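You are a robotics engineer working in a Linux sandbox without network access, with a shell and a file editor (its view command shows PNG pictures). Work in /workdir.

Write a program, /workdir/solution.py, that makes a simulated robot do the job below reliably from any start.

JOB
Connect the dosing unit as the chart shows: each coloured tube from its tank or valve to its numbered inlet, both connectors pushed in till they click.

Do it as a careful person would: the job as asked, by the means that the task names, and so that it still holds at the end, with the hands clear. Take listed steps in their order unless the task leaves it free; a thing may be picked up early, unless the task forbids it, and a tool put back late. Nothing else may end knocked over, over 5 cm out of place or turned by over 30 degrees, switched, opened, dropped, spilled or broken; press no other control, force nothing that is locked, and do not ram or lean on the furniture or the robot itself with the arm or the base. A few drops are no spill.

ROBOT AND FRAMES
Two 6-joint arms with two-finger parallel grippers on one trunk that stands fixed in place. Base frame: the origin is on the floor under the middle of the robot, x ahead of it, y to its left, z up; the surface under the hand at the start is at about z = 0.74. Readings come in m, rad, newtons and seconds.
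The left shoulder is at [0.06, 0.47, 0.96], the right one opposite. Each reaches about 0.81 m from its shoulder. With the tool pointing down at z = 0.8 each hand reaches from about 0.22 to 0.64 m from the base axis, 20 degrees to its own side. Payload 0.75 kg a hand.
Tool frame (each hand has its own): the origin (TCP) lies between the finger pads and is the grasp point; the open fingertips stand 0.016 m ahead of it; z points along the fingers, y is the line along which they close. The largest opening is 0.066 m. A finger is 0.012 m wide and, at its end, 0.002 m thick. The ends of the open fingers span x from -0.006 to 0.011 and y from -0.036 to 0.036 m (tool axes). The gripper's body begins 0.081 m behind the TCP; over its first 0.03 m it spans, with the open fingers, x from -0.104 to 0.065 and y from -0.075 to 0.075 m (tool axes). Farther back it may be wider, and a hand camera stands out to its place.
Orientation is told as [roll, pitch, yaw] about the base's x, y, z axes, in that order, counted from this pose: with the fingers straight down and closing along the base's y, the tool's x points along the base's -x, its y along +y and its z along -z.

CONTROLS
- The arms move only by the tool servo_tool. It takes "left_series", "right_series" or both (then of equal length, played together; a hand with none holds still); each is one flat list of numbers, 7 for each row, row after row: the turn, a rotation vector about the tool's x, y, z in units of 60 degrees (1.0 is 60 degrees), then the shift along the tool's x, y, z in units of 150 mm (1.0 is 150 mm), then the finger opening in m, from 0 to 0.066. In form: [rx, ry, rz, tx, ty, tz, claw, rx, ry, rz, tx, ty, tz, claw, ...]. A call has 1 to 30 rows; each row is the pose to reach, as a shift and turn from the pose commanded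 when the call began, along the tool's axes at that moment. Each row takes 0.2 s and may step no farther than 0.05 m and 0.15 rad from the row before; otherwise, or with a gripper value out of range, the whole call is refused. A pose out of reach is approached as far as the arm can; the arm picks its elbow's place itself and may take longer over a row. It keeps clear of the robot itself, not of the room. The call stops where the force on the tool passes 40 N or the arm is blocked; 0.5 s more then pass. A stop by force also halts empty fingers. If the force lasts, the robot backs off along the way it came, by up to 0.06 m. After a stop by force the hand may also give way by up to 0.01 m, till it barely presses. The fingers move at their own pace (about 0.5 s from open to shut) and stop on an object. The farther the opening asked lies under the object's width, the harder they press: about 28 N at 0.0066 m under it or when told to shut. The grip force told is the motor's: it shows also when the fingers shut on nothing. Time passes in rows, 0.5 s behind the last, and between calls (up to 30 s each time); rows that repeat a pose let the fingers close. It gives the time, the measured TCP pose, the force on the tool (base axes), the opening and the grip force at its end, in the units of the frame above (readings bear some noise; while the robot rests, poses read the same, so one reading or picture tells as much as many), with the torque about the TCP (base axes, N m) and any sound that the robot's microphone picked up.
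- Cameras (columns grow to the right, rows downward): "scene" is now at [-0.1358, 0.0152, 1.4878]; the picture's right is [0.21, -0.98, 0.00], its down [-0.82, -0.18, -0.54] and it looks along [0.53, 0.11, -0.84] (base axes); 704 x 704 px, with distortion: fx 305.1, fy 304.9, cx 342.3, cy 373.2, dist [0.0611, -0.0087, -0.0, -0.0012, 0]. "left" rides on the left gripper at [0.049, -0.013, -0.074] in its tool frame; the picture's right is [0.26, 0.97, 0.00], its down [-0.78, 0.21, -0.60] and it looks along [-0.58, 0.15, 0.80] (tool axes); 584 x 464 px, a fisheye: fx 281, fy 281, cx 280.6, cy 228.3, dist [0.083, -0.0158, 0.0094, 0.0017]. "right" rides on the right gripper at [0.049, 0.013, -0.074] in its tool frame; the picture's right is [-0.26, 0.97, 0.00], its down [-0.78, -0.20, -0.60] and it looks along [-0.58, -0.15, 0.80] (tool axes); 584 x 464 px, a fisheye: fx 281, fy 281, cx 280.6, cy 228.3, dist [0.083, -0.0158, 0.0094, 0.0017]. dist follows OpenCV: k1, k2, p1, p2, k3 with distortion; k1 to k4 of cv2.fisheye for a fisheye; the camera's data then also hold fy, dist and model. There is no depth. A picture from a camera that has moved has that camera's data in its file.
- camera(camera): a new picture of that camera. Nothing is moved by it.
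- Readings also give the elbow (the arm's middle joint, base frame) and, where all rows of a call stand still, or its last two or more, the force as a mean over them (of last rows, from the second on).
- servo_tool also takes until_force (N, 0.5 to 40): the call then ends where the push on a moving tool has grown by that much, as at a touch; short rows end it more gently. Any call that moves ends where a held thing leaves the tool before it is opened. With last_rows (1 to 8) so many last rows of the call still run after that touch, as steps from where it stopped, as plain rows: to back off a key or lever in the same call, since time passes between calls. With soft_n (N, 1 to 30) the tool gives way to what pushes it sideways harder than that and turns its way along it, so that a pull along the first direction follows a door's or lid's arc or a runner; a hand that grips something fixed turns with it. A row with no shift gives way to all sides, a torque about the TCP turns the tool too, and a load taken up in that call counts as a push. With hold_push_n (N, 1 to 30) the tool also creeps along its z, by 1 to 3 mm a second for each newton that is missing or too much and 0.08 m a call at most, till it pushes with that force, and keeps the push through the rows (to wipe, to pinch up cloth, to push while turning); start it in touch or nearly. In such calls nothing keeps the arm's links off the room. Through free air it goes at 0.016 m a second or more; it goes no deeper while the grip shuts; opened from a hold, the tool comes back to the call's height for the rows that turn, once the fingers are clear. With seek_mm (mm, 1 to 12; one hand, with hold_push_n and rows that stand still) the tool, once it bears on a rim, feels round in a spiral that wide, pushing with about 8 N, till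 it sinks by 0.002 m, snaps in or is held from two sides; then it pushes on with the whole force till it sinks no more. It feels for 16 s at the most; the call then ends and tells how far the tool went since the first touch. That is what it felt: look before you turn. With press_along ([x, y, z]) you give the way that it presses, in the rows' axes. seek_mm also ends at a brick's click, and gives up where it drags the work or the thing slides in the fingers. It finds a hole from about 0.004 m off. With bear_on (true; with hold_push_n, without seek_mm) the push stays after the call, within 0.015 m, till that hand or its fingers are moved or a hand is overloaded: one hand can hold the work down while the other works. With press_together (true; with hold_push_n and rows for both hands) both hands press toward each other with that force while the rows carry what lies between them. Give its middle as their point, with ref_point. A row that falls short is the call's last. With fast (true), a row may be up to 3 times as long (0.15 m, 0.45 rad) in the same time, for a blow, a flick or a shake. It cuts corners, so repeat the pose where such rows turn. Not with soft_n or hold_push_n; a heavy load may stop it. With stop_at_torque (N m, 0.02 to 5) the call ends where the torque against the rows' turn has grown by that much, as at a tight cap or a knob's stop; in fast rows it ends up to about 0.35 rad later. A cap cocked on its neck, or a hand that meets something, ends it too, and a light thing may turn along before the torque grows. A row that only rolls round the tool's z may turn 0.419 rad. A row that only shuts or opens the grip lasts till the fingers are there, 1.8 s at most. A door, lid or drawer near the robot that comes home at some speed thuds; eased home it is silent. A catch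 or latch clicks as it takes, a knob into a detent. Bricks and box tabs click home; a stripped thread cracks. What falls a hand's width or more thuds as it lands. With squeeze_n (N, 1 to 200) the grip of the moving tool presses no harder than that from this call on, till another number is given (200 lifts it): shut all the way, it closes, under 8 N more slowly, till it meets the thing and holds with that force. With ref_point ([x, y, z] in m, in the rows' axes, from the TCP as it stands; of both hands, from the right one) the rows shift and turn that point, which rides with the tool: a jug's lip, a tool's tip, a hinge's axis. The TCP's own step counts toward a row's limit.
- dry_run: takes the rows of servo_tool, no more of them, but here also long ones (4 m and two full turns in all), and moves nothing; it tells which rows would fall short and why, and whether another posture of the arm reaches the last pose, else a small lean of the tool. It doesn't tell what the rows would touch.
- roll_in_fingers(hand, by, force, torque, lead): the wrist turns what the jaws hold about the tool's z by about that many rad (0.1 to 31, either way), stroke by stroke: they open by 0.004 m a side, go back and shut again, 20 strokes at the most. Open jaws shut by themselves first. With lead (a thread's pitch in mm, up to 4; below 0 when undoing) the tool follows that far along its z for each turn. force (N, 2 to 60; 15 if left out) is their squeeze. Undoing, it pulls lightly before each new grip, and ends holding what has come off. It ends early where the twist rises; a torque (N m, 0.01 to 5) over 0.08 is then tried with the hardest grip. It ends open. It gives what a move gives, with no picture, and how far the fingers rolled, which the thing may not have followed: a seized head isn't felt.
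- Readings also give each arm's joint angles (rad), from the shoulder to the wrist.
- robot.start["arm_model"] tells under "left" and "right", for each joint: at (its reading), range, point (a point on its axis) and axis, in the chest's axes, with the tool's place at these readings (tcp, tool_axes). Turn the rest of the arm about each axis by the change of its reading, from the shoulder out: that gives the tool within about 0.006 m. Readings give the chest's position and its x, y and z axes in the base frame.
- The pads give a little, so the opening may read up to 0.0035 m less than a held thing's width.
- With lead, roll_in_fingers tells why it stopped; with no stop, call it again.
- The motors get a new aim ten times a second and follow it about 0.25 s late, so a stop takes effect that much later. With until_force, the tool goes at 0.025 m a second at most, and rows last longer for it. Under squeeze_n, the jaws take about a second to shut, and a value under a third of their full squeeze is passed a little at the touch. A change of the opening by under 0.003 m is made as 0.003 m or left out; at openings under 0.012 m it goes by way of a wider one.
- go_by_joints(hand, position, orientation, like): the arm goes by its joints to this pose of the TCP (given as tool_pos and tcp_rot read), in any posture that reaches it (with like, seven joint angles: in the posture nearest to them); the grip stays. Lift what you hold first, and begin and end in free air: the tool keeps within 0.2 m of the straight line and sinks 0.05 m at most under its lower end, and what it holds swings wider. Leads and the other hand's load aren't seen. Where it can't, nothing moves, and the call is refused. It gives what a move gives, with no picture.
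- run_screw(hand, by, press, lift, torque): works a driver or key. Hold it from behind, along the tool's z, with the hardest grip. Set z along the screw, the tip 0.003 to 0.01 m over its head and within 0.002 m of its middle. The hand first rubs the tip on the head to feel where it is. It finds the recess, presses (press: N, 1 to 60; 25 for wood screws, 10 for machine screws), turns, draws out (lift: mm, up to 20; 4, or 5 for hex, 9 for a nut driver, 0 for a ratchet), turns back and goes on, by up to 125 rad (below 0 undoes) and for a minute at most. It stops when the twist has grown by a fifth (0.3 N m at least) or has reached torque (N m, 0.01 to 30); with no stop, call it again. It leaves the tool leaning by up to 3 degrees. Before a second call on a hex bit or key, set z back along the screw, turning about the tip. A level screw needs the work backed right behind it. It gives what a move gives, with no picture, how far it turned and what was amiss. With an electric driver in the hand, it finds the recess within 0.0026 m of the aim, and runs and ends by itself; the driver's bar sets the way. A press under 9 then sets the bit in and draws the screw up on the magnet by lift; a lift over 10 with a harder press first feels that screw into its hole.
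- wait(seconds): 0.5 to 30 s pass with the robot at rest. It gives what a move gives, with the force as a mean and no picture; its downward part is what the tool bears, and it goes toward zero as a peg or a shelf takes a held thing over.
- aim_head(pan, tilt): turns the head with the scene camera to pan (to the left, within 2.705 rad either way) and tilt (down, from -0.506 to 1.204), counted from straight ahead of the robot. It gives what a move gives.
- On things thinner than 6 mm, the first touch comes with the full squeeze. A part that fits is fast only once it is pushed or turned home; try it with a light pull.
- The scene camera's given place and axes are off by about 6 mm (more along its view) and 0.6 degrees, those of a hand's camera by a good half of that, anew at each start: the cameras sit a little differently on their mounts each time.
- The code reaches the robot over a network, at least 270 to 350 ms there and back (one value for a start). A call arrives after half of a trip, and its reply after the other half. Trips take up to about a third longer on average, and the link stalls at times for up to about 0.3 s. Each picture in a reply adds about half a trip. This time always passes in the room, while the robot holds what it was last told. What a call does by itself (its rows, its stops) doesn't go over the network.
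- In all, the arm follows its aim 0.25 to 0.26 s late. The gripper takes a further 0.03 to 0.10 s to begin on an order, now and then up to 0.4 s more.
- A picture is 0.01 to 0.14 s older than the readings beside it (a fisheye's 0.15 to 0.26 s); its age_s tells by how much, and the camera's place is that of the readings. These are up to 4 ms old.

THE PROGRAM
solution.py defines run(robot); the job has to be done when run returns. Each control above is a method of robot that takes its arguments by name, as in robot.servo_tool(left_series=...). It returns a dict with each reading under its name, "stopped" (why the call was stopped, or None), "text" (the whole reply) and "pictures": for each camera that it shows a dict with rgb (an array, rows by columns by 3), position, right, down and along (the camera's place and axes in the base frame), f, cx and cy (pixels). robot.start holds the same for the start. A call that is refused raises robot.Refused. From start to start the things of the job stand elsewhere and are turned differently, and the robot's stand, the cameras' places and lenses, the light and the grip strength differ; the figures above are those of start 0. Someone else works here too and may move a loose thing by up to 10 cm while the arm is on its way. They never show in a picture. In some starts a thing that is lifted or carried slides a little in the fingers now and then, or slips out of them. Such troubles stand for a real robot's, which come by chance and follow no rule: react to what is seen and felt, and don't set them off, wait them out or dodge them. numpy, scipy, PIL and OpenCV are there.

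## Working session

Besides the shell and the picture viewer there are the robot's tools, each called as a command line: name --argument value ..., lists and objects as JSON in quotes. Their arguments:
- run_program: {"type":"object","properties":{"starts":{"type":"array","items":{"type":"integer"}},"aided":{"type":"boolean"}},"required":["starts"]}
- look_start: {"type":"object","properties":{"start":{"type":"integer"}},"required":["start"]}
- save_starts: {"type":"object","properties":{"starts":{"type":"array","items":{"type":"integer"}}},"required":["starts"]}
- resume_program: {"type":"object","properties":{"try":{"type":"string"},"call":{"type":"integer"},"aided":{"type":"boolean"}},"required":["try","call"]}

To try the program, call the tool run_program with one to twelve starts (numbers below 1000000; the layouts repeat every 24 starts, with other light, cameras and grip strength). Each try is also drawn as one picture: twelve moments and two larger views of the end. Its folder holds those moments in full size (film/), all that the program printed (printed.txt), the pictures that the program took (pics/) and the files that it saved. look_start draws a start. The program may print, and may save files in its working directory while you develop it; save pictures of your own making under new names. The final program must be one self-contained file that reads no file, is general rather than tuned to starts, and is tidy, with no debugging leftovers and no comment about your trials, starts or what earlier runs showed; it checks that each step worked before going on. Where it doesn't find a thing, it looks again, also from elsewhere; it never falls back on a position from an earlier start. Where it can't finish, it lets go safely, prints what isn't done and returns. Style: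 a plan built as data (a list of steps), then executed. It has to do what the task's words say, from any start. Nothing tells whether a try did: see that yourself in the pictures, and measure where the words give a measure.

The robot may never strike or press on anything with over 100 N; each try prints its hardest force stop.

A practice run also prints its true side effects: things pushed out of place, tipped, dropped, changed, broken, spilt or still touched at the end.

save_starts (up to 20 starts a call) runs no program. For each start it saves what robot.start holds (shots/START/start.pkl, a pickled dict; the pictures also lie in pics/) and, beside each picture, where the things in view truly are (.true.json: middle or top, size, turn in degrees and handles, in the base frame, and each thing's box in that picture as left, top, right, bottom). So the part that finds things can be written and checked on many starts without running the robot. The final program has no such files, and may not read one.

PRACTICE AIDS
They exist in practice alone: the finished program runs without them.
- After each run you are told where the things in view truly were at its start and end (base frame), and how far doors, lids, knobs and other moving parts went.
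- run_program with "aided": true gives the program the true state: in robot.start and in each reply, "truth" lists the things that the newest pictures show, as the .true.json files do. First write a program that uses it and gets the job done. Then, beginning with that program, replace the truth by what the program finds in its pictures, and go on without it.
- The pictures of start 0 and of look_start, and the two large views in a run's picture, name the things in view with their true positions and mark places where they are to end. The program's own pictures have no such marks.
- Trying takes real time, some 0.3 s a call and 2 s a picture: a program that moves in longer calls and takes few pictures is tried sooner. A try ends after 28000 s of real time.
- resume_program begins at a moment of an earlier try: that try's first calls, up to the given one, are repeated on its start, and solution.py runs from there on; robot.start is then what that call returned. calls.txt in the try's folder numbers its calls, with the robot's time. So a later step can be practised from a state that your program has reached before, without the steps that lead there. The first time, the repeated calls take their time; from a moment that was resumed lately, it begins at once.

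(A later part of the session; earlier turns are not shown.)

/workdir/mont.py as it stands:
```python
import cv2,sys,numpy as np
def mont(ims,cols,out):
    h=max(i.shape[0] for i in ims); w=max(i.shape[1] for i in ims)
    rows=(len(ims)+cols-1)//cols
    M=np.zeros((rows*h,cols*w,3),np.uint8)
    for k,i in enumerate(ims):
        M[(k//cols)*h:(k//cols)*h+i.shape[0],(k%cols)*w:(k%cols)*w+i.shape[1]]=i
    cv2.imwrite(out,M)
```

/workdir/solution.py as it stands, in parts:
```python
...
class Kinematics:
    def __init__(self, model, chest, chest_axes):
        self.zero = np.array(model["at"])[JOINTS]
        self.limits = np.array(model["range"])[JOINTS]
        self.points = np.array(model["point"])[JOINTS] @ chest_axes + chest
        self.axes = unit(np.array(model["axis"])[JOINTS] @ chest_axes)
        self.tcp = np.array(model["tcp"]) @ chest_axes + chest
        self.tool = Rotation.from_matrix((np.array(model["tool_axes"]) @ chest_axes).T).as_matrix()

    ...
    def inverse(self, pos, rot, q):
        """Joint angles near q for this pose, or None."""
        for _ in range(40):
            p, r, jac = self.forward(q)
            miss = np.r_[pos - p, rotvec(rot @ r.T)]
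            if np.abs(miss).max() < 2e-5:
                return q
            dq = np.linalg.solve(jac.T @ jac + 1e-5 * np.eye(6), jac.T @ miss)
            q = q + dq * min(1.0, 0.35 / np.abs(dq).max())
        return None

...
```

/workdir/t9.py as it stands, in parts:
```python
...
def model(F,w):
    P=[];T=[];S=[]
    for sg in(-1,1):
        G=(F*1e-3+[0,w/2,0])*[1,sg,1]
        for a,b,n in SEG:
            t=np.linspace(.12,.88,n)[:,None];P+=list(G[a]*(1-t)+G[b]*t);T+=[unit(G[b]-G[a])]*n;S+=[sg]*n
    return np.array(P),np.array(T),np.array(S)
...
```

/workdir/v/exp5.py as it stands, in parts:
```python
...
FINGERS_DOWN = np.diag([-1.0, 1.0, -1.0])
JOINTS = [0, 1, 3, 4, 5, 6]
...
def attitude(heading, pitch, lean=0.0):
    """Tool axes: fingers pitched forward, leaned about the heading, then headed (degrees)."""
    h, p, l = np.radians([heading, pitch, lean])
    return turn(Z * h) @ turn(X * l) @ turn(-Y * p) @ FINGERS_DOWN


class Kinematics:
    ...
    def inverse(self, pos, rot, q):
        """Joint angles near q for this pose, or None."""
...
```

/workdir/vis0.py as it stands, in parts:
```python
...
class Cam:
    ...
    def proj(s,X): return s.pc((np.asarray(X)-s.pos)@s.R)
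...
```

View /workdir/v/a.png

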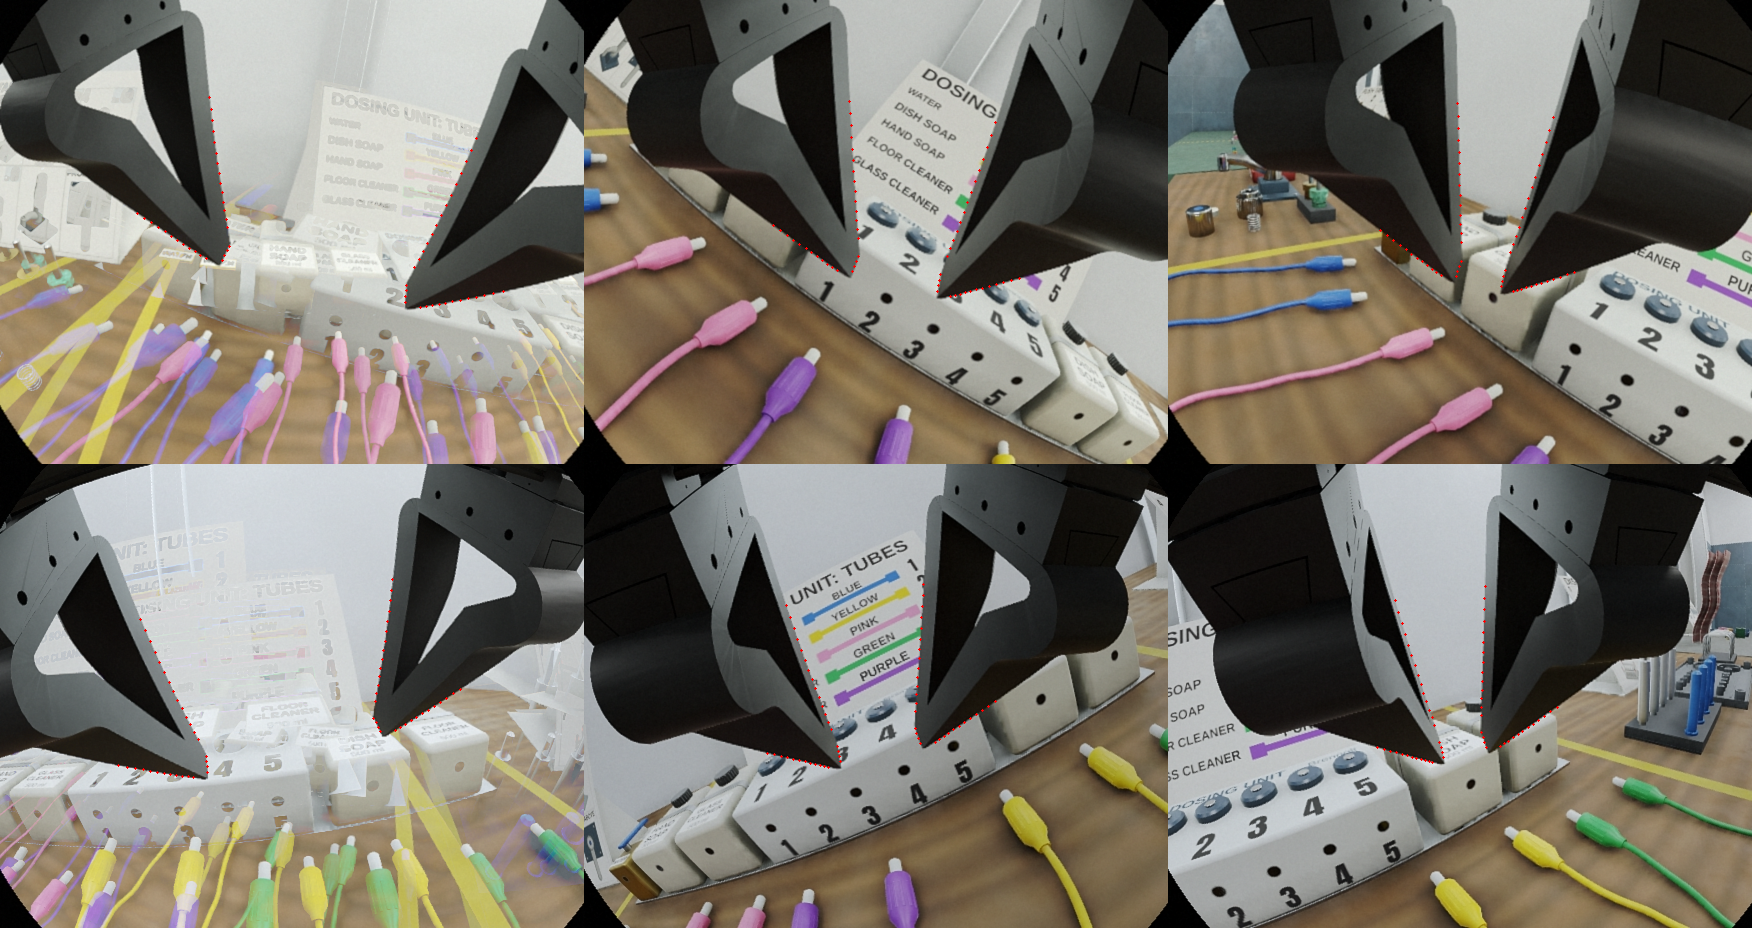

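```bash
cd /workdir
cat > t10.py <<'E'
from core0 import *
import json
from mont import mont
np.set_printoptions(precision=2,suppress=True,linewidth=200)
COL=dict(blue=(255,120,0),pink=(180,105,255),purple=(200,0,140),yellow=(0,200,220),green=(0,180,0),table=(30,60,110),white=(128,128,128))
D={k:[] for k in COL}
def wb(rgb):
    f=rgb.reshape(-1,3).astype(float);mx=f.max(1);sat=1-f.min(1)/(mx+1)
    m=(mx>np.percentile(mx,50))&(sat<.3)&(mx<250)
    g=np.median(f[m]/f[m].mean(1,keepdims=True),0);return g
for st in range(24):
    s=pickle.load(open(f'shots/{st}/start.pkl','rb'))
    for cam,p in s['pictures'].items():
        T=json.load(open(f'shots/{st}/pics/000_{cam}.true.json'))['things'];g=wb(p['rgb']);im=cv2.GaussianBlur(p['rgb'].astype(np.float32),(0,0),.6)/g
        c=Cam(p)
        for t in T:
            if 'connector' in t['name']:
                l,tp,r,b=t['box']
                if min(l,tp)<=0 or r>=im.shape[1]-1 or b>=im.shape[0]-1: continue
                v=im[(tp+b)//2,(l+r)//2]
                if v.max()-v.min()>25: D[t['name'].split()[0]].append(v)
        P=np.c_[np.random.uniform(.26,.48,150),np.random.uniform(-.25,.25,150),np.full(150,.74)];uv=c.proj(P)
        ok=(uv>5).all(1)&(uv[:,0]<im.shape[1]-5)&(uv[:,1]<im.shape[0]-5)
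        v=im[uv[ok,1].astype(int),uv[ok,0].astype(int)];D['table']+=list(v[(v[:,0]>v[:,1])&(v[:,1]>v[:,2])&(v.max(1)>40)])
ims=[]
for mode in (0,1):
  P=np.full((800,800,3),255,np.uint8)
  for k in list(COL)[::-1]:
    v=np.array(D[k]).reshape(-1,3)
    if not len(v): continue
    n=(v+5)/(v+5).sum(1,keepdims=True) if mode==0 else (v+5)/(v+5).max(1,keepdims=True)*.5
    a=(n[:,0]-n[:,1])/2**.5;b=(n[:,0]+n[:,1]-2*n[:,2])/6**.5
    if mode==0:
        h=cv2.cvtColor(v[None].astype(np.float32),cv2.COLOR_RGB2HSV)[0];print(k,len(v),np.percentile(h,[1,10,50,90,99],axis=0).T.round(2).tolist())
    for x,y in zip(a,b): cv2.circle(P,(int(400+x*900),int(400-y*900)),2 if k!='table' else 1,COL[k],-1)
  cv2.drawMarker(P,(400,400),(0,0,0));ims.append(P)
mont(ims,2,'v/a.png')
E
python3 t10.py
```

```text
Traceback (most recent call last):
  File "/workdir/t10.py", line 18, in <module>
    l,tp,r,b=t['box']
             ~^^^^^^^
KeyError: 'box'
```

View /workdir/v/a.png

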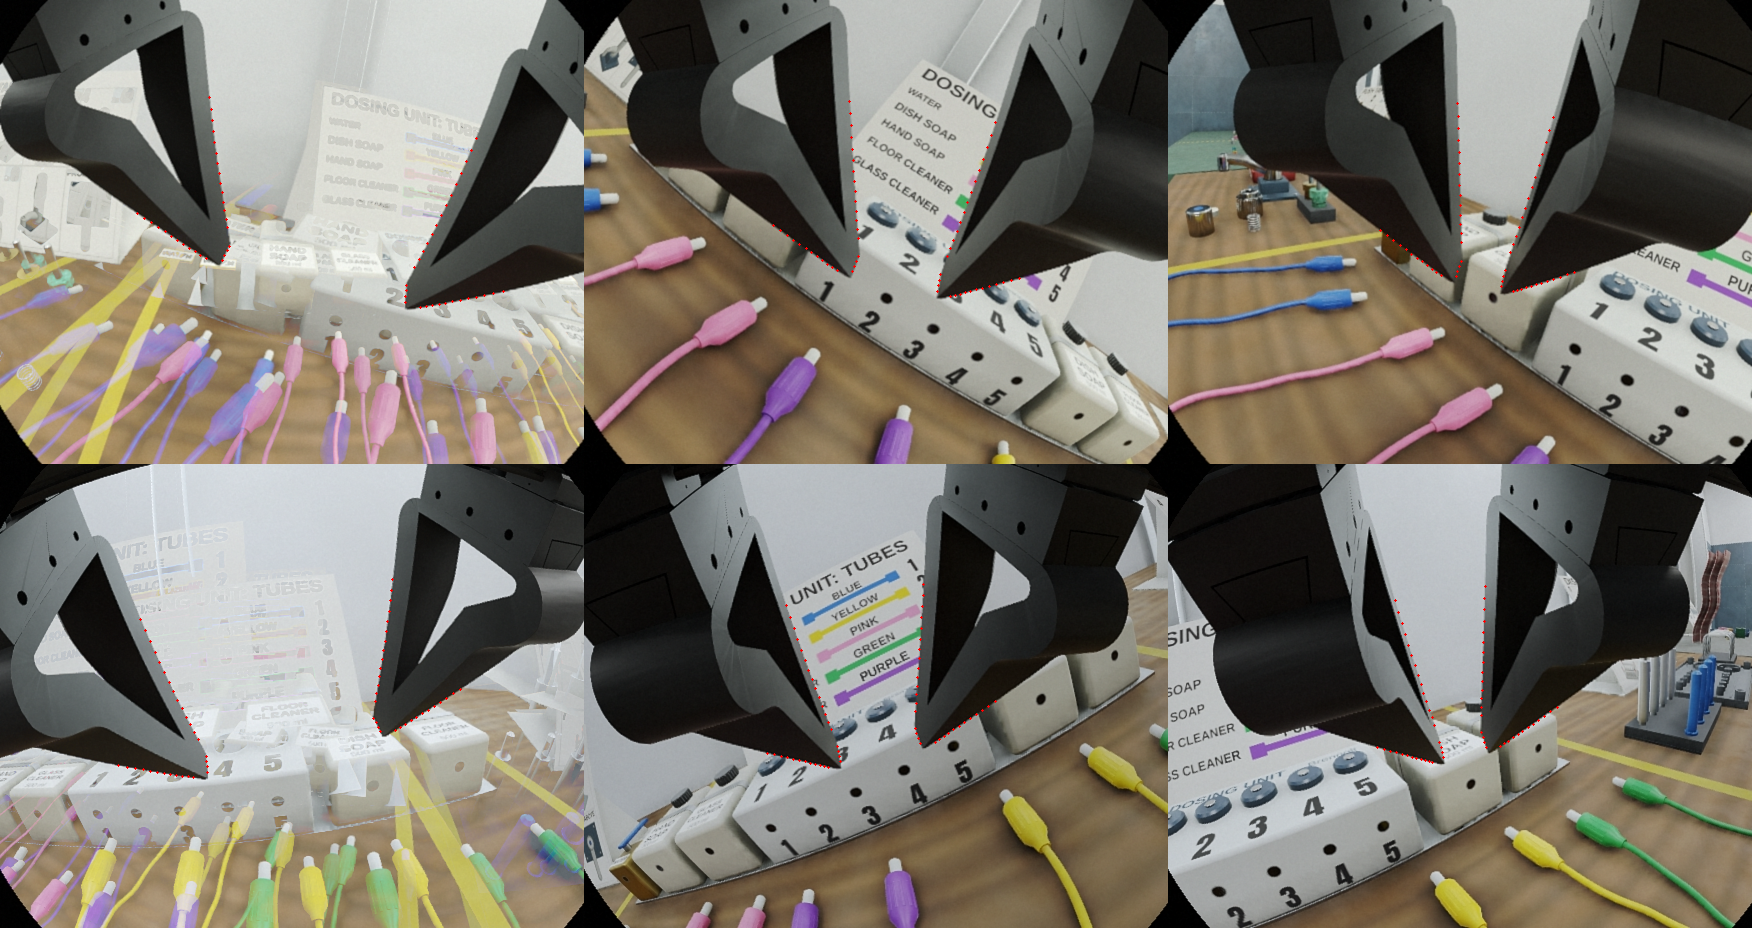

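```bash
cd /workdir && sed -i "s/if 'connector' in t\['name'\]:/if 'connector' in t['name'] and 'box' in t:/" t10.py && python3 t10.py
```

```text
table 8947 [[7.0, 25.18, 30.26, 35.29, 53.41], [0.17, 0.34, 0.44, 0.53, 0.73], [62.57, 91.57, 129.18, 168.07, 210.73]]
green 113 [[121.36, 127.97, 132.59, 139.91, 144.04], [0.36, 0.42, 0.56, 0.65, 0.68], [105.56, 124.29, 161.36, 196.44, 216.02]]
yellow 141 [[49.33, 51.17, 54.11, 55.73, 58.26], [0.37, 0.6, 0.72, 0.82, 0.84], [153.84, 181.68, 204.96, 234.78, 254.18]]
purple 139 [[270.54, 272.88, 275.02, 279.01, 282.11], [0.34, 0.4, 0.49, 0.59, 0.63], [141.65, 153.34, 181.99, 217.04, 246.86]]
pink 143 [[313.49, 321.09, 326.13, 333.08, 335.7], [0.19, 0.23, 0.32, 0.4, 0.47], [165.53, 188.26, 204.95, 230.87, 253.37]]
blue 116 [[208.19, 211.72, 215.99, 220.35, 222.67], [0.49, 0.57, 0.66, 0.73, 0.76], [122.4, 152.53, 186.75, 206.8, 250.38]]
```

View /workdir/v/a.png

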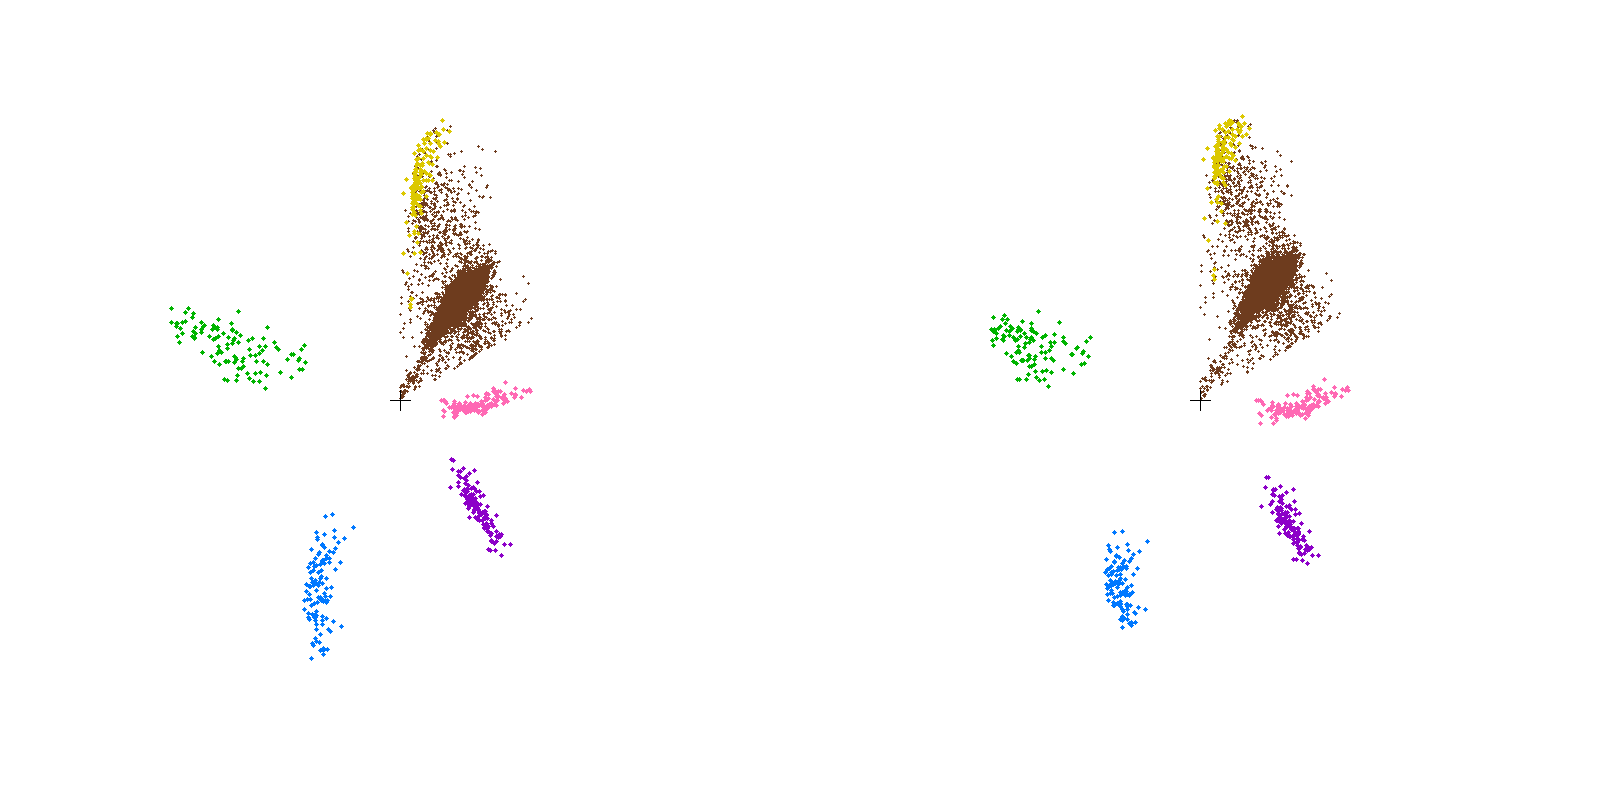

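```bash
cd /workdir
cat > t11.py <<'E'
from core0 import *
np.set_printoptions(precision=1,suppress=True,linewidth=220)
for st in (0,4,8):
    L=pickle.load(open(f'runs/012_start{st}/log.pkl','rb'));s=L[0]
    for side in('left','right'):
        kin=Kinematics(s['arm_model'][side],np.array(s['chest position']),np.array(s['chest axes']));qp=None;print(st,side)
        for o in L:
            if 'cmd' in o and o['cmd'][0]==side:
                q=kin.inverse(np.array(o[side+'_tool_pos']),Rotation.from_euler('xyz',o[side+'_tcp_rot']).as_matrix()@FINGERS_DOWN,np.array(o[side+'_joint angles'])[JOINTS])
                qc=kin.inverse(*o['cmd'][1:],q)
                if qp is not None: print('  dq',((q-qp)*1e3).round(),'e',(qc-q)*1e3,'q4',q[4].round(2))
                qp=q
print(o.keys());print([o for o in L if 'cmd' in o][-1]['text'])
E
python3 t11.py
```

```text
0 left
  dq [ 170.  428. -345. -390.   36.  680.] e [ -9.9  18.7 -17.8   3.3   2.2  -8.3] q4 0.81
  dq [ -39.   57.   50. -122. -385.  316.] e [-10.7  13.1   0.6  13.6  -8.3 -14.2] q4 0.43
  dq [  65.  131. -338.  169.  775.   56.] e [  1.7  17.2 -22.8  13.5  12.9  -5.2] q4 1.2
  dq [ -513.  -486.   783.   960.  -856. -2254.] e [-5.1 -6.9  2.7 -4.9  4.2  9.2] q4 0.35
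  dq [ 129.  102. -156. -751.  235. 1424.] e [  3.5  14.6 -17.4  -0.4  16.4   6.4] q4 0.58
  dq [  46. -427.  193.  259.  148. -522.] e [-0.1 -9.5  6.9 -3.6  5.8  2.2] q4 0.73
0 right
  dq [ 159.  439. -341. -381.   15.  664.] e [  4.5  18.  -22.    3.7  11.6   3.3] q4 0.8
  dq [ -30.   52.   50. -132. -381.  331.] e [ -4.7  18.3  -4.   24.5  -2.7 -17.7] q4 0.42
  dq [  70.  133. -339.  182.  780.   47.] e [  2.7  19.9 -25.7  11.3  13.1   0.3] q4 1.2
  dq [ -519.  -484.   775.   960.  -851. -2248.] e [ 0.9 -6.   6.6 -7.4 -0.4  7.5] q4 0.35
  dq [ 133.  102. -157. -752.  239. 1422.] e [  5.   15.7 -12.4  -2.8   7.8   7.7] q4 0.59
  dq [  48. -447.  219.  251.  131. -516.] e [ -0.9  11.  -14.2   1.6  14.8  -2.5] q4 0.72
4 left
  dq [ 159.  440. -354. -381.   35.  661.] e [ 2.3 10.1 -7.6  5.6 -2.3  0.1] q4 0.82
  dq [ -33.   47.   59. -121. -390.  322.] e [ -4.2  15.5   1.1  15.3  -7.9 -12.5] q4 0.43
  dq [  73.  128. -335.  172.  785.   59.] e [  0.1  21.9 -24.8  12.1   3.6  -6.1] q4 1.21
  dq [ -523.  -482.   790.   982.  -870. -2285.] e [  3.1  -5.6  -6.8 -28.8   9.1  40.4] q4 0.34
  dq [ 136.  101. -168. -782.  246. 1464.] e [  4.   16.2 -14.2   6.7  10.6  -3.2] q4 0.59
  dq [  38. -435.  206.  261.  135. -537.] e [ 8.   0.  -3.8  0.9 13.4  7.8] q4 0.72
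4 right
  dq [ 155.  433. -358. -375.   41.  650.] e [ -2.   18.1 -13.6   5.    0.1  -4.4] q4 0.82
  dq [ -33.   55.   56. -139. -390.  336.] e [ -8.6  14.9  -1.3  33.3  -5.2 -31.4] q4 0.43
  dq [  69.  139. -360.  195.  795.   36.] e [-0.2 10.6 -2.2  6.7 -3.6 -2. ] q4 1.22
  dq [ -516.  -485.   800.   954.  -877. -2244.] e [ -4.3 -15.1   6.1  -7.1   9.1   3.7] q4 0.34
  dq [ 133.   90. -160. -758.  249. 1429.] e [ -0.   17.8 -10.5   5.5   7.8  -5.4] q4 0.59
  dq [  52. -427.  198.  252.  140. -513.] e [ -9.4  -6.5   7.8   8.6   5.4 -17.4] q4 0.73
8 left
  dq [ 155.  429. -340. -380.   29.  659.] e [ -0.7  13.1 -19.2  11.7   0.9  -7.4] q4 0.82
  dq [ -35.   55.   45. -112. -384.  313.] e [ -5.2  10.    3.9  12.9 -10.  -11.3] q4 0.43
  dq [  74.  131. -336.  167.  780.   62.] e [ -2.1  14.2 -21.1  14.1   6.6  -7.7] q4 1.21
  dq [ -517.  -493.   786.   949.  -859. -2236.] e [-5.5 -3.   1.5  5.5  0.8 -9.9] q4 0.35
  dq [ 131.  104. -159. -744.  240. 1417.] e [  1.1  15.9 -16.    4.4   8.6  -6.3] q4 0.59
  dq [  44. -429.  202.  254.  130. -524.] e [-0.2 -6.2 -1.3  6.2 15.5 -7.7] q4 0.72
8 right
  dq [ 161.  425. -336. -391.   18.  668.] e [  0.   16.9 -20.    9.7  13.6  -4.9] q4 0.8
  dq [ -36.   56.   45. -112. -378.  315.] e [-3.5 13.1  3.1  9.3 -3.2 -9.1] q4 0.42
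  dq [  73.  131. -339.  169.  785.   63.] e [  0.7  16.3 -18.8   9.8   7.6  -7. ] q4 1.21
  dq [ -521.  -485.   786.   960.  -866. -2259.] e [ 0.8 -8.5  2.7 -8.4  8.7 11.6] q4 0.34
  dq [ 132.  100. -160. -759.  242. 1432.] e [  5.6  14.8 -13.2   3.4  14.1   0.9] q4 0.59
  dq [  36. -444.  204.  265.  147. -537.] e [12.2  6.9 -1.1 -5.7  5.4 12.4] q4 0.73
dict_keys(['stopped', 'text', 'taken', 'truth', 'pictures', 'pose'])
t: 40.5
left_tool_pos: [0.3502, 0.2694, 0.9578]
left_tcp_rot: [0.0, -0.44, -0.347]
left_wrist_force: [1.4, -1.1, -0.2]
left_moment: [-0.03, -0.02, 0.0]
left_gripper_width: 0.066
left_gripper_force: 0.0
left_joint angles: [0.684, -0.197, 0.0, 2.206, -0.211, 0.726, 0.464]
left_elbow: [0.0601, 0.4701, 1.266]
right_tool_pos: [0.3523, -0.2725, 0.9623]
right_tcp_rot: [0.004, -0.445, 0.345]
right_wrist_force: [4.2, 2.6, -0.1]
right_moment: [0.08, -0.09, 0.06]
right_gripper_width: 0.066
right_gripper_force: 0.1
right_joint angles: [0.67, -0.206, 0.0, 2.201, -0.202, 0.731, 0.445]
right_elbow: [0.0572, -0.472, 1.266]
right joints allow a turn about the tool's z of: [2.618, -3.491]
chest position: [0.0001, 0.0001, 0.96]
chest axes: [[1.0, 0.0, 0.0], [0.0, 1.0, 0.0], [0.0, 0.0, 1.0]]
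head pan, tilt: [0.002, 0.852]
```

```bash
cd /workdir && cat > t12.py <<'E'
from core0 import *
s=pickle.load(open('shots/0/start.pkl','rb'))
kin=Kinematics(s['arm_model']['left'],np.array(s['chest position']),np.array(s['chest axes']))
G=np.array([.002,0,.0105])
def ymin(x,z,h,P,l):
    R=attitude(h,P,l);q=kin.zero
    for y in np.arange(.15,-.3,-.005):
        q=kin.inverse(np.array([x,y,z])-R@G,R,q)
        if q is None or q[1]>1.2217-.04 or q[2]<.3: return round(y+.005,3)
        last=q
for P in (15,22,30,38):
    print('insert',P,[(l,ymin(.509,.7856,0,P,l)) for l in (0,-10,-20,-30)])
for x in (.40,.44,.48):
  for P in (15,22,30):
    print('grasp',x,P,[(h,l,ymin(x,.748,h,P,l)) for h in (-40,0,40) for l in (0,-12)])
for y in (.42,.38,.3,.25,.2,.15):
    o=[]
    for x,z in((.44,.748),(.47,.82),(.509,.7856)):
      for P in (15,22,30):
        R=attitude(0,P,0);q=kin.inverse(np.array([x,y,z])-R@G,R,kin.zero);o.append(round(q[4],2))
    print(y,np.array(o))
E
python3 t12.py | sed 's/np.float64//g'; ls runs/013_start0 runs/013_start0/pics | head -30; df -h /workdir | tail -1
```

```text
insert 15 [(0, (0.025)), (-10, (-0.01)), (-20, (-0.045)), (-30, (-0.075))]
insert 22 [(0, (0.005)), (-10, (-0.03)), (-20, (-0.06)), (-30, (-0.085))]
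insert 30 [(0, (-0.015)), (-10, (-0.045)), (-20, (-0.075)), (-30, (-0.1))]
insert 38 [(0, (-0.025)), (-10, (-0.055)), (-20, (-0.08)), (-30, (-0.1))]
grasp 0.4 15 [(-40, 0, (-0.07)), (-40, -12, (-0.085)), (0, 0, (-0.045)), (0, -12, (-0.085)), (40, 0, (-0.005)), (40, -12, (-0.05))]
grasp 0.4 22 [(-40, 0, (-0.095)), (-40, -12, (-0.11)), (0, 0, (-0.055)), (0, -12, (-0.095)), (40, 0, (0.005)), (40, -12, (-0.04))]
grasp 0.4 30 [(-40, 0, (-0.12)), (-40, -12, (-0.135)), (0, 0, (-0.065)), (0, -12, (-0.1)), (40, 0, (0.015)), (40, -12, (-0.025))]
grasp 0.44 15 [(-40, 0, (-0.045)), (-40, -12, (-0.055)), (0, 0, (-0.02)), (0, -12, (-0.06)), (40, 0, (0.02)), (40, -12, (-0.03))]
grasp 0.44 22 [(-40, 0, (-0.075)), (-40, -12, (-0.085)), (0, 0, (-0.035)), (0, -12, (-0.075)), (40, 0, (0.025)), (40, -12, (-0.02))]
grasp 0.44 30 [(-40, 0, (-0.1)), (-40, -12, (-0.11)), (0, 0, (-0.045)), (0, -12, (-0.08)), (40, 0, (0.035)), (40, -12, (-0.005))]
grasp 0.48 15 [(-40, 0, (-0.015)), (-40, -12, (-0.025)), (0, 0, (0.01)), (0, -12, (-0.035)), (40, 0, (0.05)), (40, -12, (-0.0))]
grasp 0.48 22 [(-40, 0, (-0.045)), (-40, -12, (-0.05)), (0, 0, (-0.01)), (0, -12, (-0.045)), (40, 0, (0.055)), (40, -12, (0.005))]
grasp 0.48 30 [(-40, 0, (-0.07)), (-40, -12, (-0.08)), (0, 0, (-0.02)), (0, -12, (-0.06)), (40, 0, (0.06)), (40, -12, (0.015))]
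0.42 [0.28 0.1  0.18 0.55 0.37 0.17 0.53 0.34 0.13]
0.38 [0.31 0.16 0.19 0.57 0.4  0.22 0.55 0.37 0.18]
0.3 [0.4  0.28 0.26 0.64 0.49 0.36 0.62 0.46 0.31]
0.25 [0.48 0.37 0.33 0.7  0.57 0.45 0.68 0.53 0.4 ]
0.2 [0.57 0.46 0.41 0.78 0.65 0.54 0.76 0.62 0.5 ]
0.15 [0.66 0.56 0.51 0.87 0.74 0.64 0.86 0.72 0.6 ]
runs/013_start0:
calls.txt
film
film.png
log.pkl
pics
printed.txt
solution.py
state.pkl

runs/013_start0/pics:
000_left.json
000_left.png
000_right.json
000_right.png
000_scene.json
000_scene.png
003_scene.json
003_scene.png
008_left.json
008_left.png
013_left.json
013_left.png
015_left.json
015_left.png
017_left.json
017_left.png
020_left.json
020_left.png
022_left.json
/dev/vda        252G  2.9G   79G   4% /
```

```bash
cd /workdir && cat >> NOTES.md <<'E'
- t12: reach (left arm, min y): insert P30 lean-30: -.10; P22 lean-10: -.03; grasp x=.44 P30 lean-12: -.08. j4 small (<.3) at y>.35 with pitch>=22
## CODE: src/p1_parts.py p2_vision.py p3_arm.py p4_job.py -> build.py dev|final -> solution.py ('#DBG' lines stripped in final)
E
cat > src/p1_parts.py <<'E'
"""Connects the dosing unit: every tube from its tank or valve to its inlet, pushed in till it clicks.

Places are given in the unit's frame, in metres: the origin is the mouth of inlet 3, x points into
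the ports, y to the left and z up. The frame is found in the pictures at every start.
"""
import itertools
from dataclasses import dataclass, replace
from functools import cached_property

import cv2
import numpy as np
from scipy import ndimage
from scipy.spatial.transform import Rotation

# ---------------------------------------------------------------- the job and its parts

X, Y, Z = np.eye(3)
MM = 0.001

CHART = {
    "blue": ("WATER", "inlet 1"),
    "yellow": ("DISH SOAP", "inlet 2"),
    "pink": ("HAND SOAP", "inlet 3"),
    "green": ("FLOOR CLEANER", "inlet 4"),
    "purple": ("GLASS CLEANER", "inlet 5"),
}
TUBE_OF = {port: colour for colour, ports in CHART.items() for port in ports}
PORTS = {name: Y * y * MM for name, y in {
    "WATER": 329.6, "HAND SOAP": 249.8, "GLASS CLEANER": 163.0,
    "inlet 1": 84.0, "inlet 2": 42.0, "inlet 3": 0.0, "inlet 4": -42.0, "inlet 5": -84.0,
    "DISH SOAP": -165.0, "FLOOR CLEANER": -252.2}.items()}

TABLE_IN_BASE = 0.74
TABLE = -45.7 * MM
UNIT_TOP = 50 * MM

# The connector's outline from its collar to its white spigot: place along the axis, radius.
PROFILE = np.array([(-28.6, 4.9), (-23.5, 5.0), (-16.0, 8.7), (12.6, 8.7),
                    (12.61, 4.1), (27.9, 4.1), (28.6, 3.5)]) * MM
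TAIL, SHOULDER, TIP = PROFILE[[0, 3, -1], 0]
BARREL_RADIUS, TUBE_RADIUS = 8.4 * MM, 2.5 * MM
HOME_DEPTH = TIP - SHOULDER
LYING = TABLE + BARREL_RADIUS

# Lowest and highest hue (degrees) and the saturation from which a pixel counts in full.
COLOURS = {"blue": (190, 242, 0.35), "purple": (254, 298, 0.28), "pink": (304, 354, 0.17),
           "yellow": (43, 75, 0.48), "green": (90, 170, 0.3)}


@dataclass
class Mark:
    """A dark spot on the unit: its centroid, its upward direction and the spread of its ink."""
    point: np.ndarray
    up: np.ndarray
    spread: tuple
    port: str = None


MARKS = [Mark(point, Z, (2.05, 2.05) if name == "WATER" else (2.47, 2.47), name)
         for name, point in PORTS.items()]
for digit_y, front, top in [(83.1, (1.9, 6.4), (2.1, 7.9)), (41.7, (3.1, 6.9), (3.8, 8.6)),
                            (-0.4, (3.1, 6.5), (3.85, 8.2)), (-42.5, (3.05, 6.0), (3.8, 7.4)),
                            (-83.8, (3.15, 6.6), (4.0, 8.1))]:
    MARKS.append(Mark(np.array([0.0, digit_y, -27.7]) * MM, Z, front))
    MARKS.append(Mark(np.array([19.8, digit_y, 26.0]) * MM, X, top))
MARK_POINTS = np.array([mark.point for mark in MARKS])

# The hand, in the tool's frame. A finger's edges are counted outward from its pad.
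FINGERS_DOWN = np.diag([-1.0, 1.0, -1.0])
FINGER_EDGES = np.array([[(-22.6, 5.6, -40), (-2.2, 0, 16)], [(-2.2, 0, 16), (7.5, 0, 16)],
                         [(7.5, 2.1, 16), (14.8, 17.8, -20)]]) * MM
HAND_BODY = np.array(list(itertools.product((-104, -30, 65), (-75, 0, 75), (-81,)))) * MM
PAD = np.array([2.0, 0.0, 10.5]) * MM      # the point between the pads that goes on the barrel's axis
GRIP_AT = -5 * MM                          # and where along that axis
WIDE, NARROW = 0.066, 0.027


class Setback(Exception):
    """A step did not work out."""


# ---------------------------------------------------------------- geometry

def unit(v):
    return v / (np.linalg.norm(v, axis=-1, keepdims=True) + 1e-12)


def turn(vector):
    return Rotation.from_rotvec(vector).as_matrix()


def rotvec(matrix):
    return Rotation.from_matrix(matrix).as_rotvec()


def ramp(value, zero, one):
    return np.clip((value - zero) / (one - zero), 0, 1)


@dataclass
class Pose:
    pos: np.ndarray
    rot: np.ndarray

    def __matmul__(self, other):
        return Pose(self.outward(other.pos), self.rot @ other.rot)

    def inverse(self):
        return Pose(-self.pos @ self.rot, self.rot.T)

    def outward(self, points):
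        return points @ self.rot.T + self.pos

    def inward(self, points):
        return (points - self.pos) @ self.rot

    def shifted(self, shift):
        return Pose(self.pos + shift, self.rot)

    def nudged(self, step):
        """Shifted and turned by six numbers in its own axes."""
        return self @ Pose(step[:3], turn(step[3:6]))

    def towards(self, other, share):
        swing = turn(rotvec(other.rot @ self.rot.T) * share)
        return Pose(self.pos + (other.pos - self.pos) * share, swing @ self.rot)

    def apart(self, other):
        return np.linalg.norm(other.pos - self.pos), np.linalg.norm(rotvec(other.rot @ self.rot.T))


def pointing(centre, axis):
    """The pose of a connector: x along its axis, y level."""
    side = unit(np.cross(Z, axis))
    return Pose(np.array(centre, float), np.array([axis, side, np.cross(axis, side)]).T)


def seated(port, depth=HOME_DEPTH):
    """The pose of a connector whose tip is this deep in the port."""
    return pointing(PORTS[port] + X * (depth - TIP), X)


def attitude(heading, pitch, lean=0.0):
    """Tool axes: fingers pitched forward, leaned about the heading, then headed (degrees)."""
    heading, pitch, lean = np.radians([heading, pitch, lean])
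    return turn(Z * heading) @ turn(X * lean) @ turn(-Y * pitch) @ FINGERS_DOWN


def gripping(connector, pitch, lean, at=GRIP_AT):
    """The pose of a hand that holds this connector."""
    rot = attitude(0, pitch, lean)
    return connector @ Pose(X * at - rot @ PAD, rot)


def finger_depths(points, opening):
    """How deep points of the tool's frame lie within a finger, and within the gap between the two."""
    (front_top, front), _, (rear, rear_top) = FINGER_EDGES
    up = front[2] - points[..., 2]
    front_slope = (front_top - front) / (front[2] - front_top[2])
    rear_slope = (rear_top - rear) / (rear[2] - rear_top[2])
    within = np.minimum(up, np.minimum(points[..., 0] - front[0] - front_slope[0] * up,
                                       rear[0] + rear_slope[0] * up - points[..., 0]))
    out = np.abs(points[..., 1]) - opening / 2
    return (np.minimum(within, np.minimum(out, rear[1] + rear_slope[1] * up - out)),
            np.minimum(within, -out))


def estimate(misses, mean, covariance, start=None, rounds=4):
    """The likeliest state and its covariance, from a prior and from misses told in sigmas."""
    state, prior = (mean if start is None else start).copy(), np.linalg.inv(covariance)
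    for _ in range(rounds):
        miss = misses(state)
        slope = np.array([misses(state + step) - miss for step in np.eye(len(state)) * 1e-6]).T * 1e6
        weight = 1 / (1 + (miss / max(2.0, 2 * np.median(np.abs(miss)))) ** 2)
        information = slope.T @ (weight[:, None] * slope) + prior
        state = state - np.linalg.solve(information, slope.T @ (weight * miss) + prior @ (state - mean))
    return state, np.linalg.inv(information)
E
cat > src/p2_vision.py <<'E'


# ---------------------------------------------------------------- pictures

def sample(image, pixels):
    flat = pixels.reshape(-1, 2).astype(np.float32)
    grid = np.resize(flat, (len(flat) // 512 + 1, 512, 2))
    values = cv2.remap(image, grid, None, cv2.INTER_LINEAR, borderMode=cv2.BORDER_REPLICATE)
    return values.reshape(grid.size // 2, -1)[:len(flat)].reshape(pixels.shape[:-1] + image.shape[2:])


def white_of(rgb):
    """The colour in which this camera shows white things."""
    pixels = rgb.reshape(-1, 3)
    top = pixels.max(1)
    pale = (top >= np.median(top)) & (pixels.min(1) > 0.7 * top)
    unclipped = pale & (top < 250)
    chosen = unclipped if unclipped.sum() > 2000 else pale
    return np.median(pixels[chosen], axis=0) if chosen.any() else np.full(3, 200, np.float32)


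class View:
    """A picture with its lens and its pose."""

    def __init__(self, picture, white=None):
        self.rgb = np.asarray(picture["rgb"], np.float32)
        self.white = white_of(self.rgb) if white is None else white
        axes = np.array([picture["right"], picture["down"], picture["along"]], float).T
        self.told = Pose(np.array(picture["position"], float), Rotation.from_matrix(axes).as_matrix())
        self.pose = self.told
        self.focal = np.array([picture["f"], picture.get("fy", picture["f"])])
        self.middle = np.array([picture["cx"], picture["cy"]])
        self.lens = picture["dist"]
        self.fisheye = picture.get("model") == "fisheye"

    def through_lens(self, points):
        k, flat = self.lens, points[..., :2]
        if self.fisheye:
            radius = np.linalg.norm(flat, axis=-1, keepdims=True) + 1e-12
            angle = np.arctan2(radius, points[..., 2:])
            flat = flat / radius * angle * np.polyval([k[3], k[2], k[1], k[0], 1], angle ** 2)
        else:
            flat = flat / np.maximum(points[..., 2:], 1e-3)
            square = np.minimum((flat ** 2).sum(-1, keepdims=True), 4.0)
            skew = np.array([k[3], k[2]])
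            flat = flat * (np.polyval([k[4], k[1], k[0], 1], square) + 2 * (flat @ skew)[..., None]) + skew * square
        return flat * self.focal + self.middle

    def project(self, points):
        return self.through_lens(self.pose.inward(points))

    def shows(self, pixels, border=2):
        inside = (pixels >= border) & (pixels <= np.array(self.rgb.shape[1::-1]) - 1 - border)
        return inside.all(-1)

    def shade_at(self, colour, points):
        pixels = self.project(points)
        return sample(self.shades[colour], pixels) * self.shows(pixels)

    @cached_property
    def shades(self):
        """For every tube colour, and for white, how surely each pixel has it."""
        balanced = cv2.GaussianBlur(self.rgb, (0, 0), 0.6) / self.white
        hue, saturation, value = cv2.split(cv2.cvtColor(balanced.astype(np.float32), cv2.COLOR_RGB2HSV))
        shades = {colour: ramp(hue, low - 3, low + 3) * ramp(hue, high + 3, high - 3)
                  * ramp(saturation, 0.6 * full, full) * ramp(value, 0.12, 0.22)
                  for colour, (low, high, full) in COLOURS.items()}
        shades["any"] = sum(shades.values())
        shades["white"] = ramp(saturation, 0.33, 0.17) * ramp(value, 0.35, 0.55) * (1 - shades["any"])
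        return shades

    def edges(self, pixels, normals, reach, fitness):
        """Where the best edge crosses each normal, to a fraction of a pixel, and whether there is one."""
        steps = np.arange(-reach - 2, reach + 2.01, 0.5)
        line = pixels[:, None] + normals[:, None] * steps[:, None]
        colours = sample(self.rgb, line)
        sharpness = np.linalg.norm(ndimage.gaussian_filter1d(colours, 1.5, axis=1, order=1), axis=-1)
        strength = (sharpness[:, 4:-4] * fitness(line[:, :-8], line[:, 8:])
                    / (1 + 0.5 * (steps[4:-4] / reach) ** 2))
        best = strength.argmax(1) + 4
        window = colours[np.arange(len(pixels))[:, None], best[:, None] + np.arange(-4, 5)]
        contrast = window[:, 0] - window[:, -1]
        inner = ((window - window[:, -1:]) * contrast[:, None]).sum((1, 2)) / ((contrast ** 2).sum(1) + 1e-6)
        found = pixels + normals * (steps[best] - 2.25 + 0.5 * inner)[:, None]
        return found, (strength.max(1) > 2.5) & (np.linalg.norm(contrast, axis=1) > 25) & self.shows(found, 4)


# ---------------------------------------------------------------- the unit's marks

def find_mark(view, mark, margin):
    """The pixel of a mark's centroid if it shows whole within the margin (mm), else None."""
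    if abs(np.cross(Y, mark.up) @ unit(mark.point - view.pose.pos)) < 0.3:
        return None
    spread = np.array(mark.spread)
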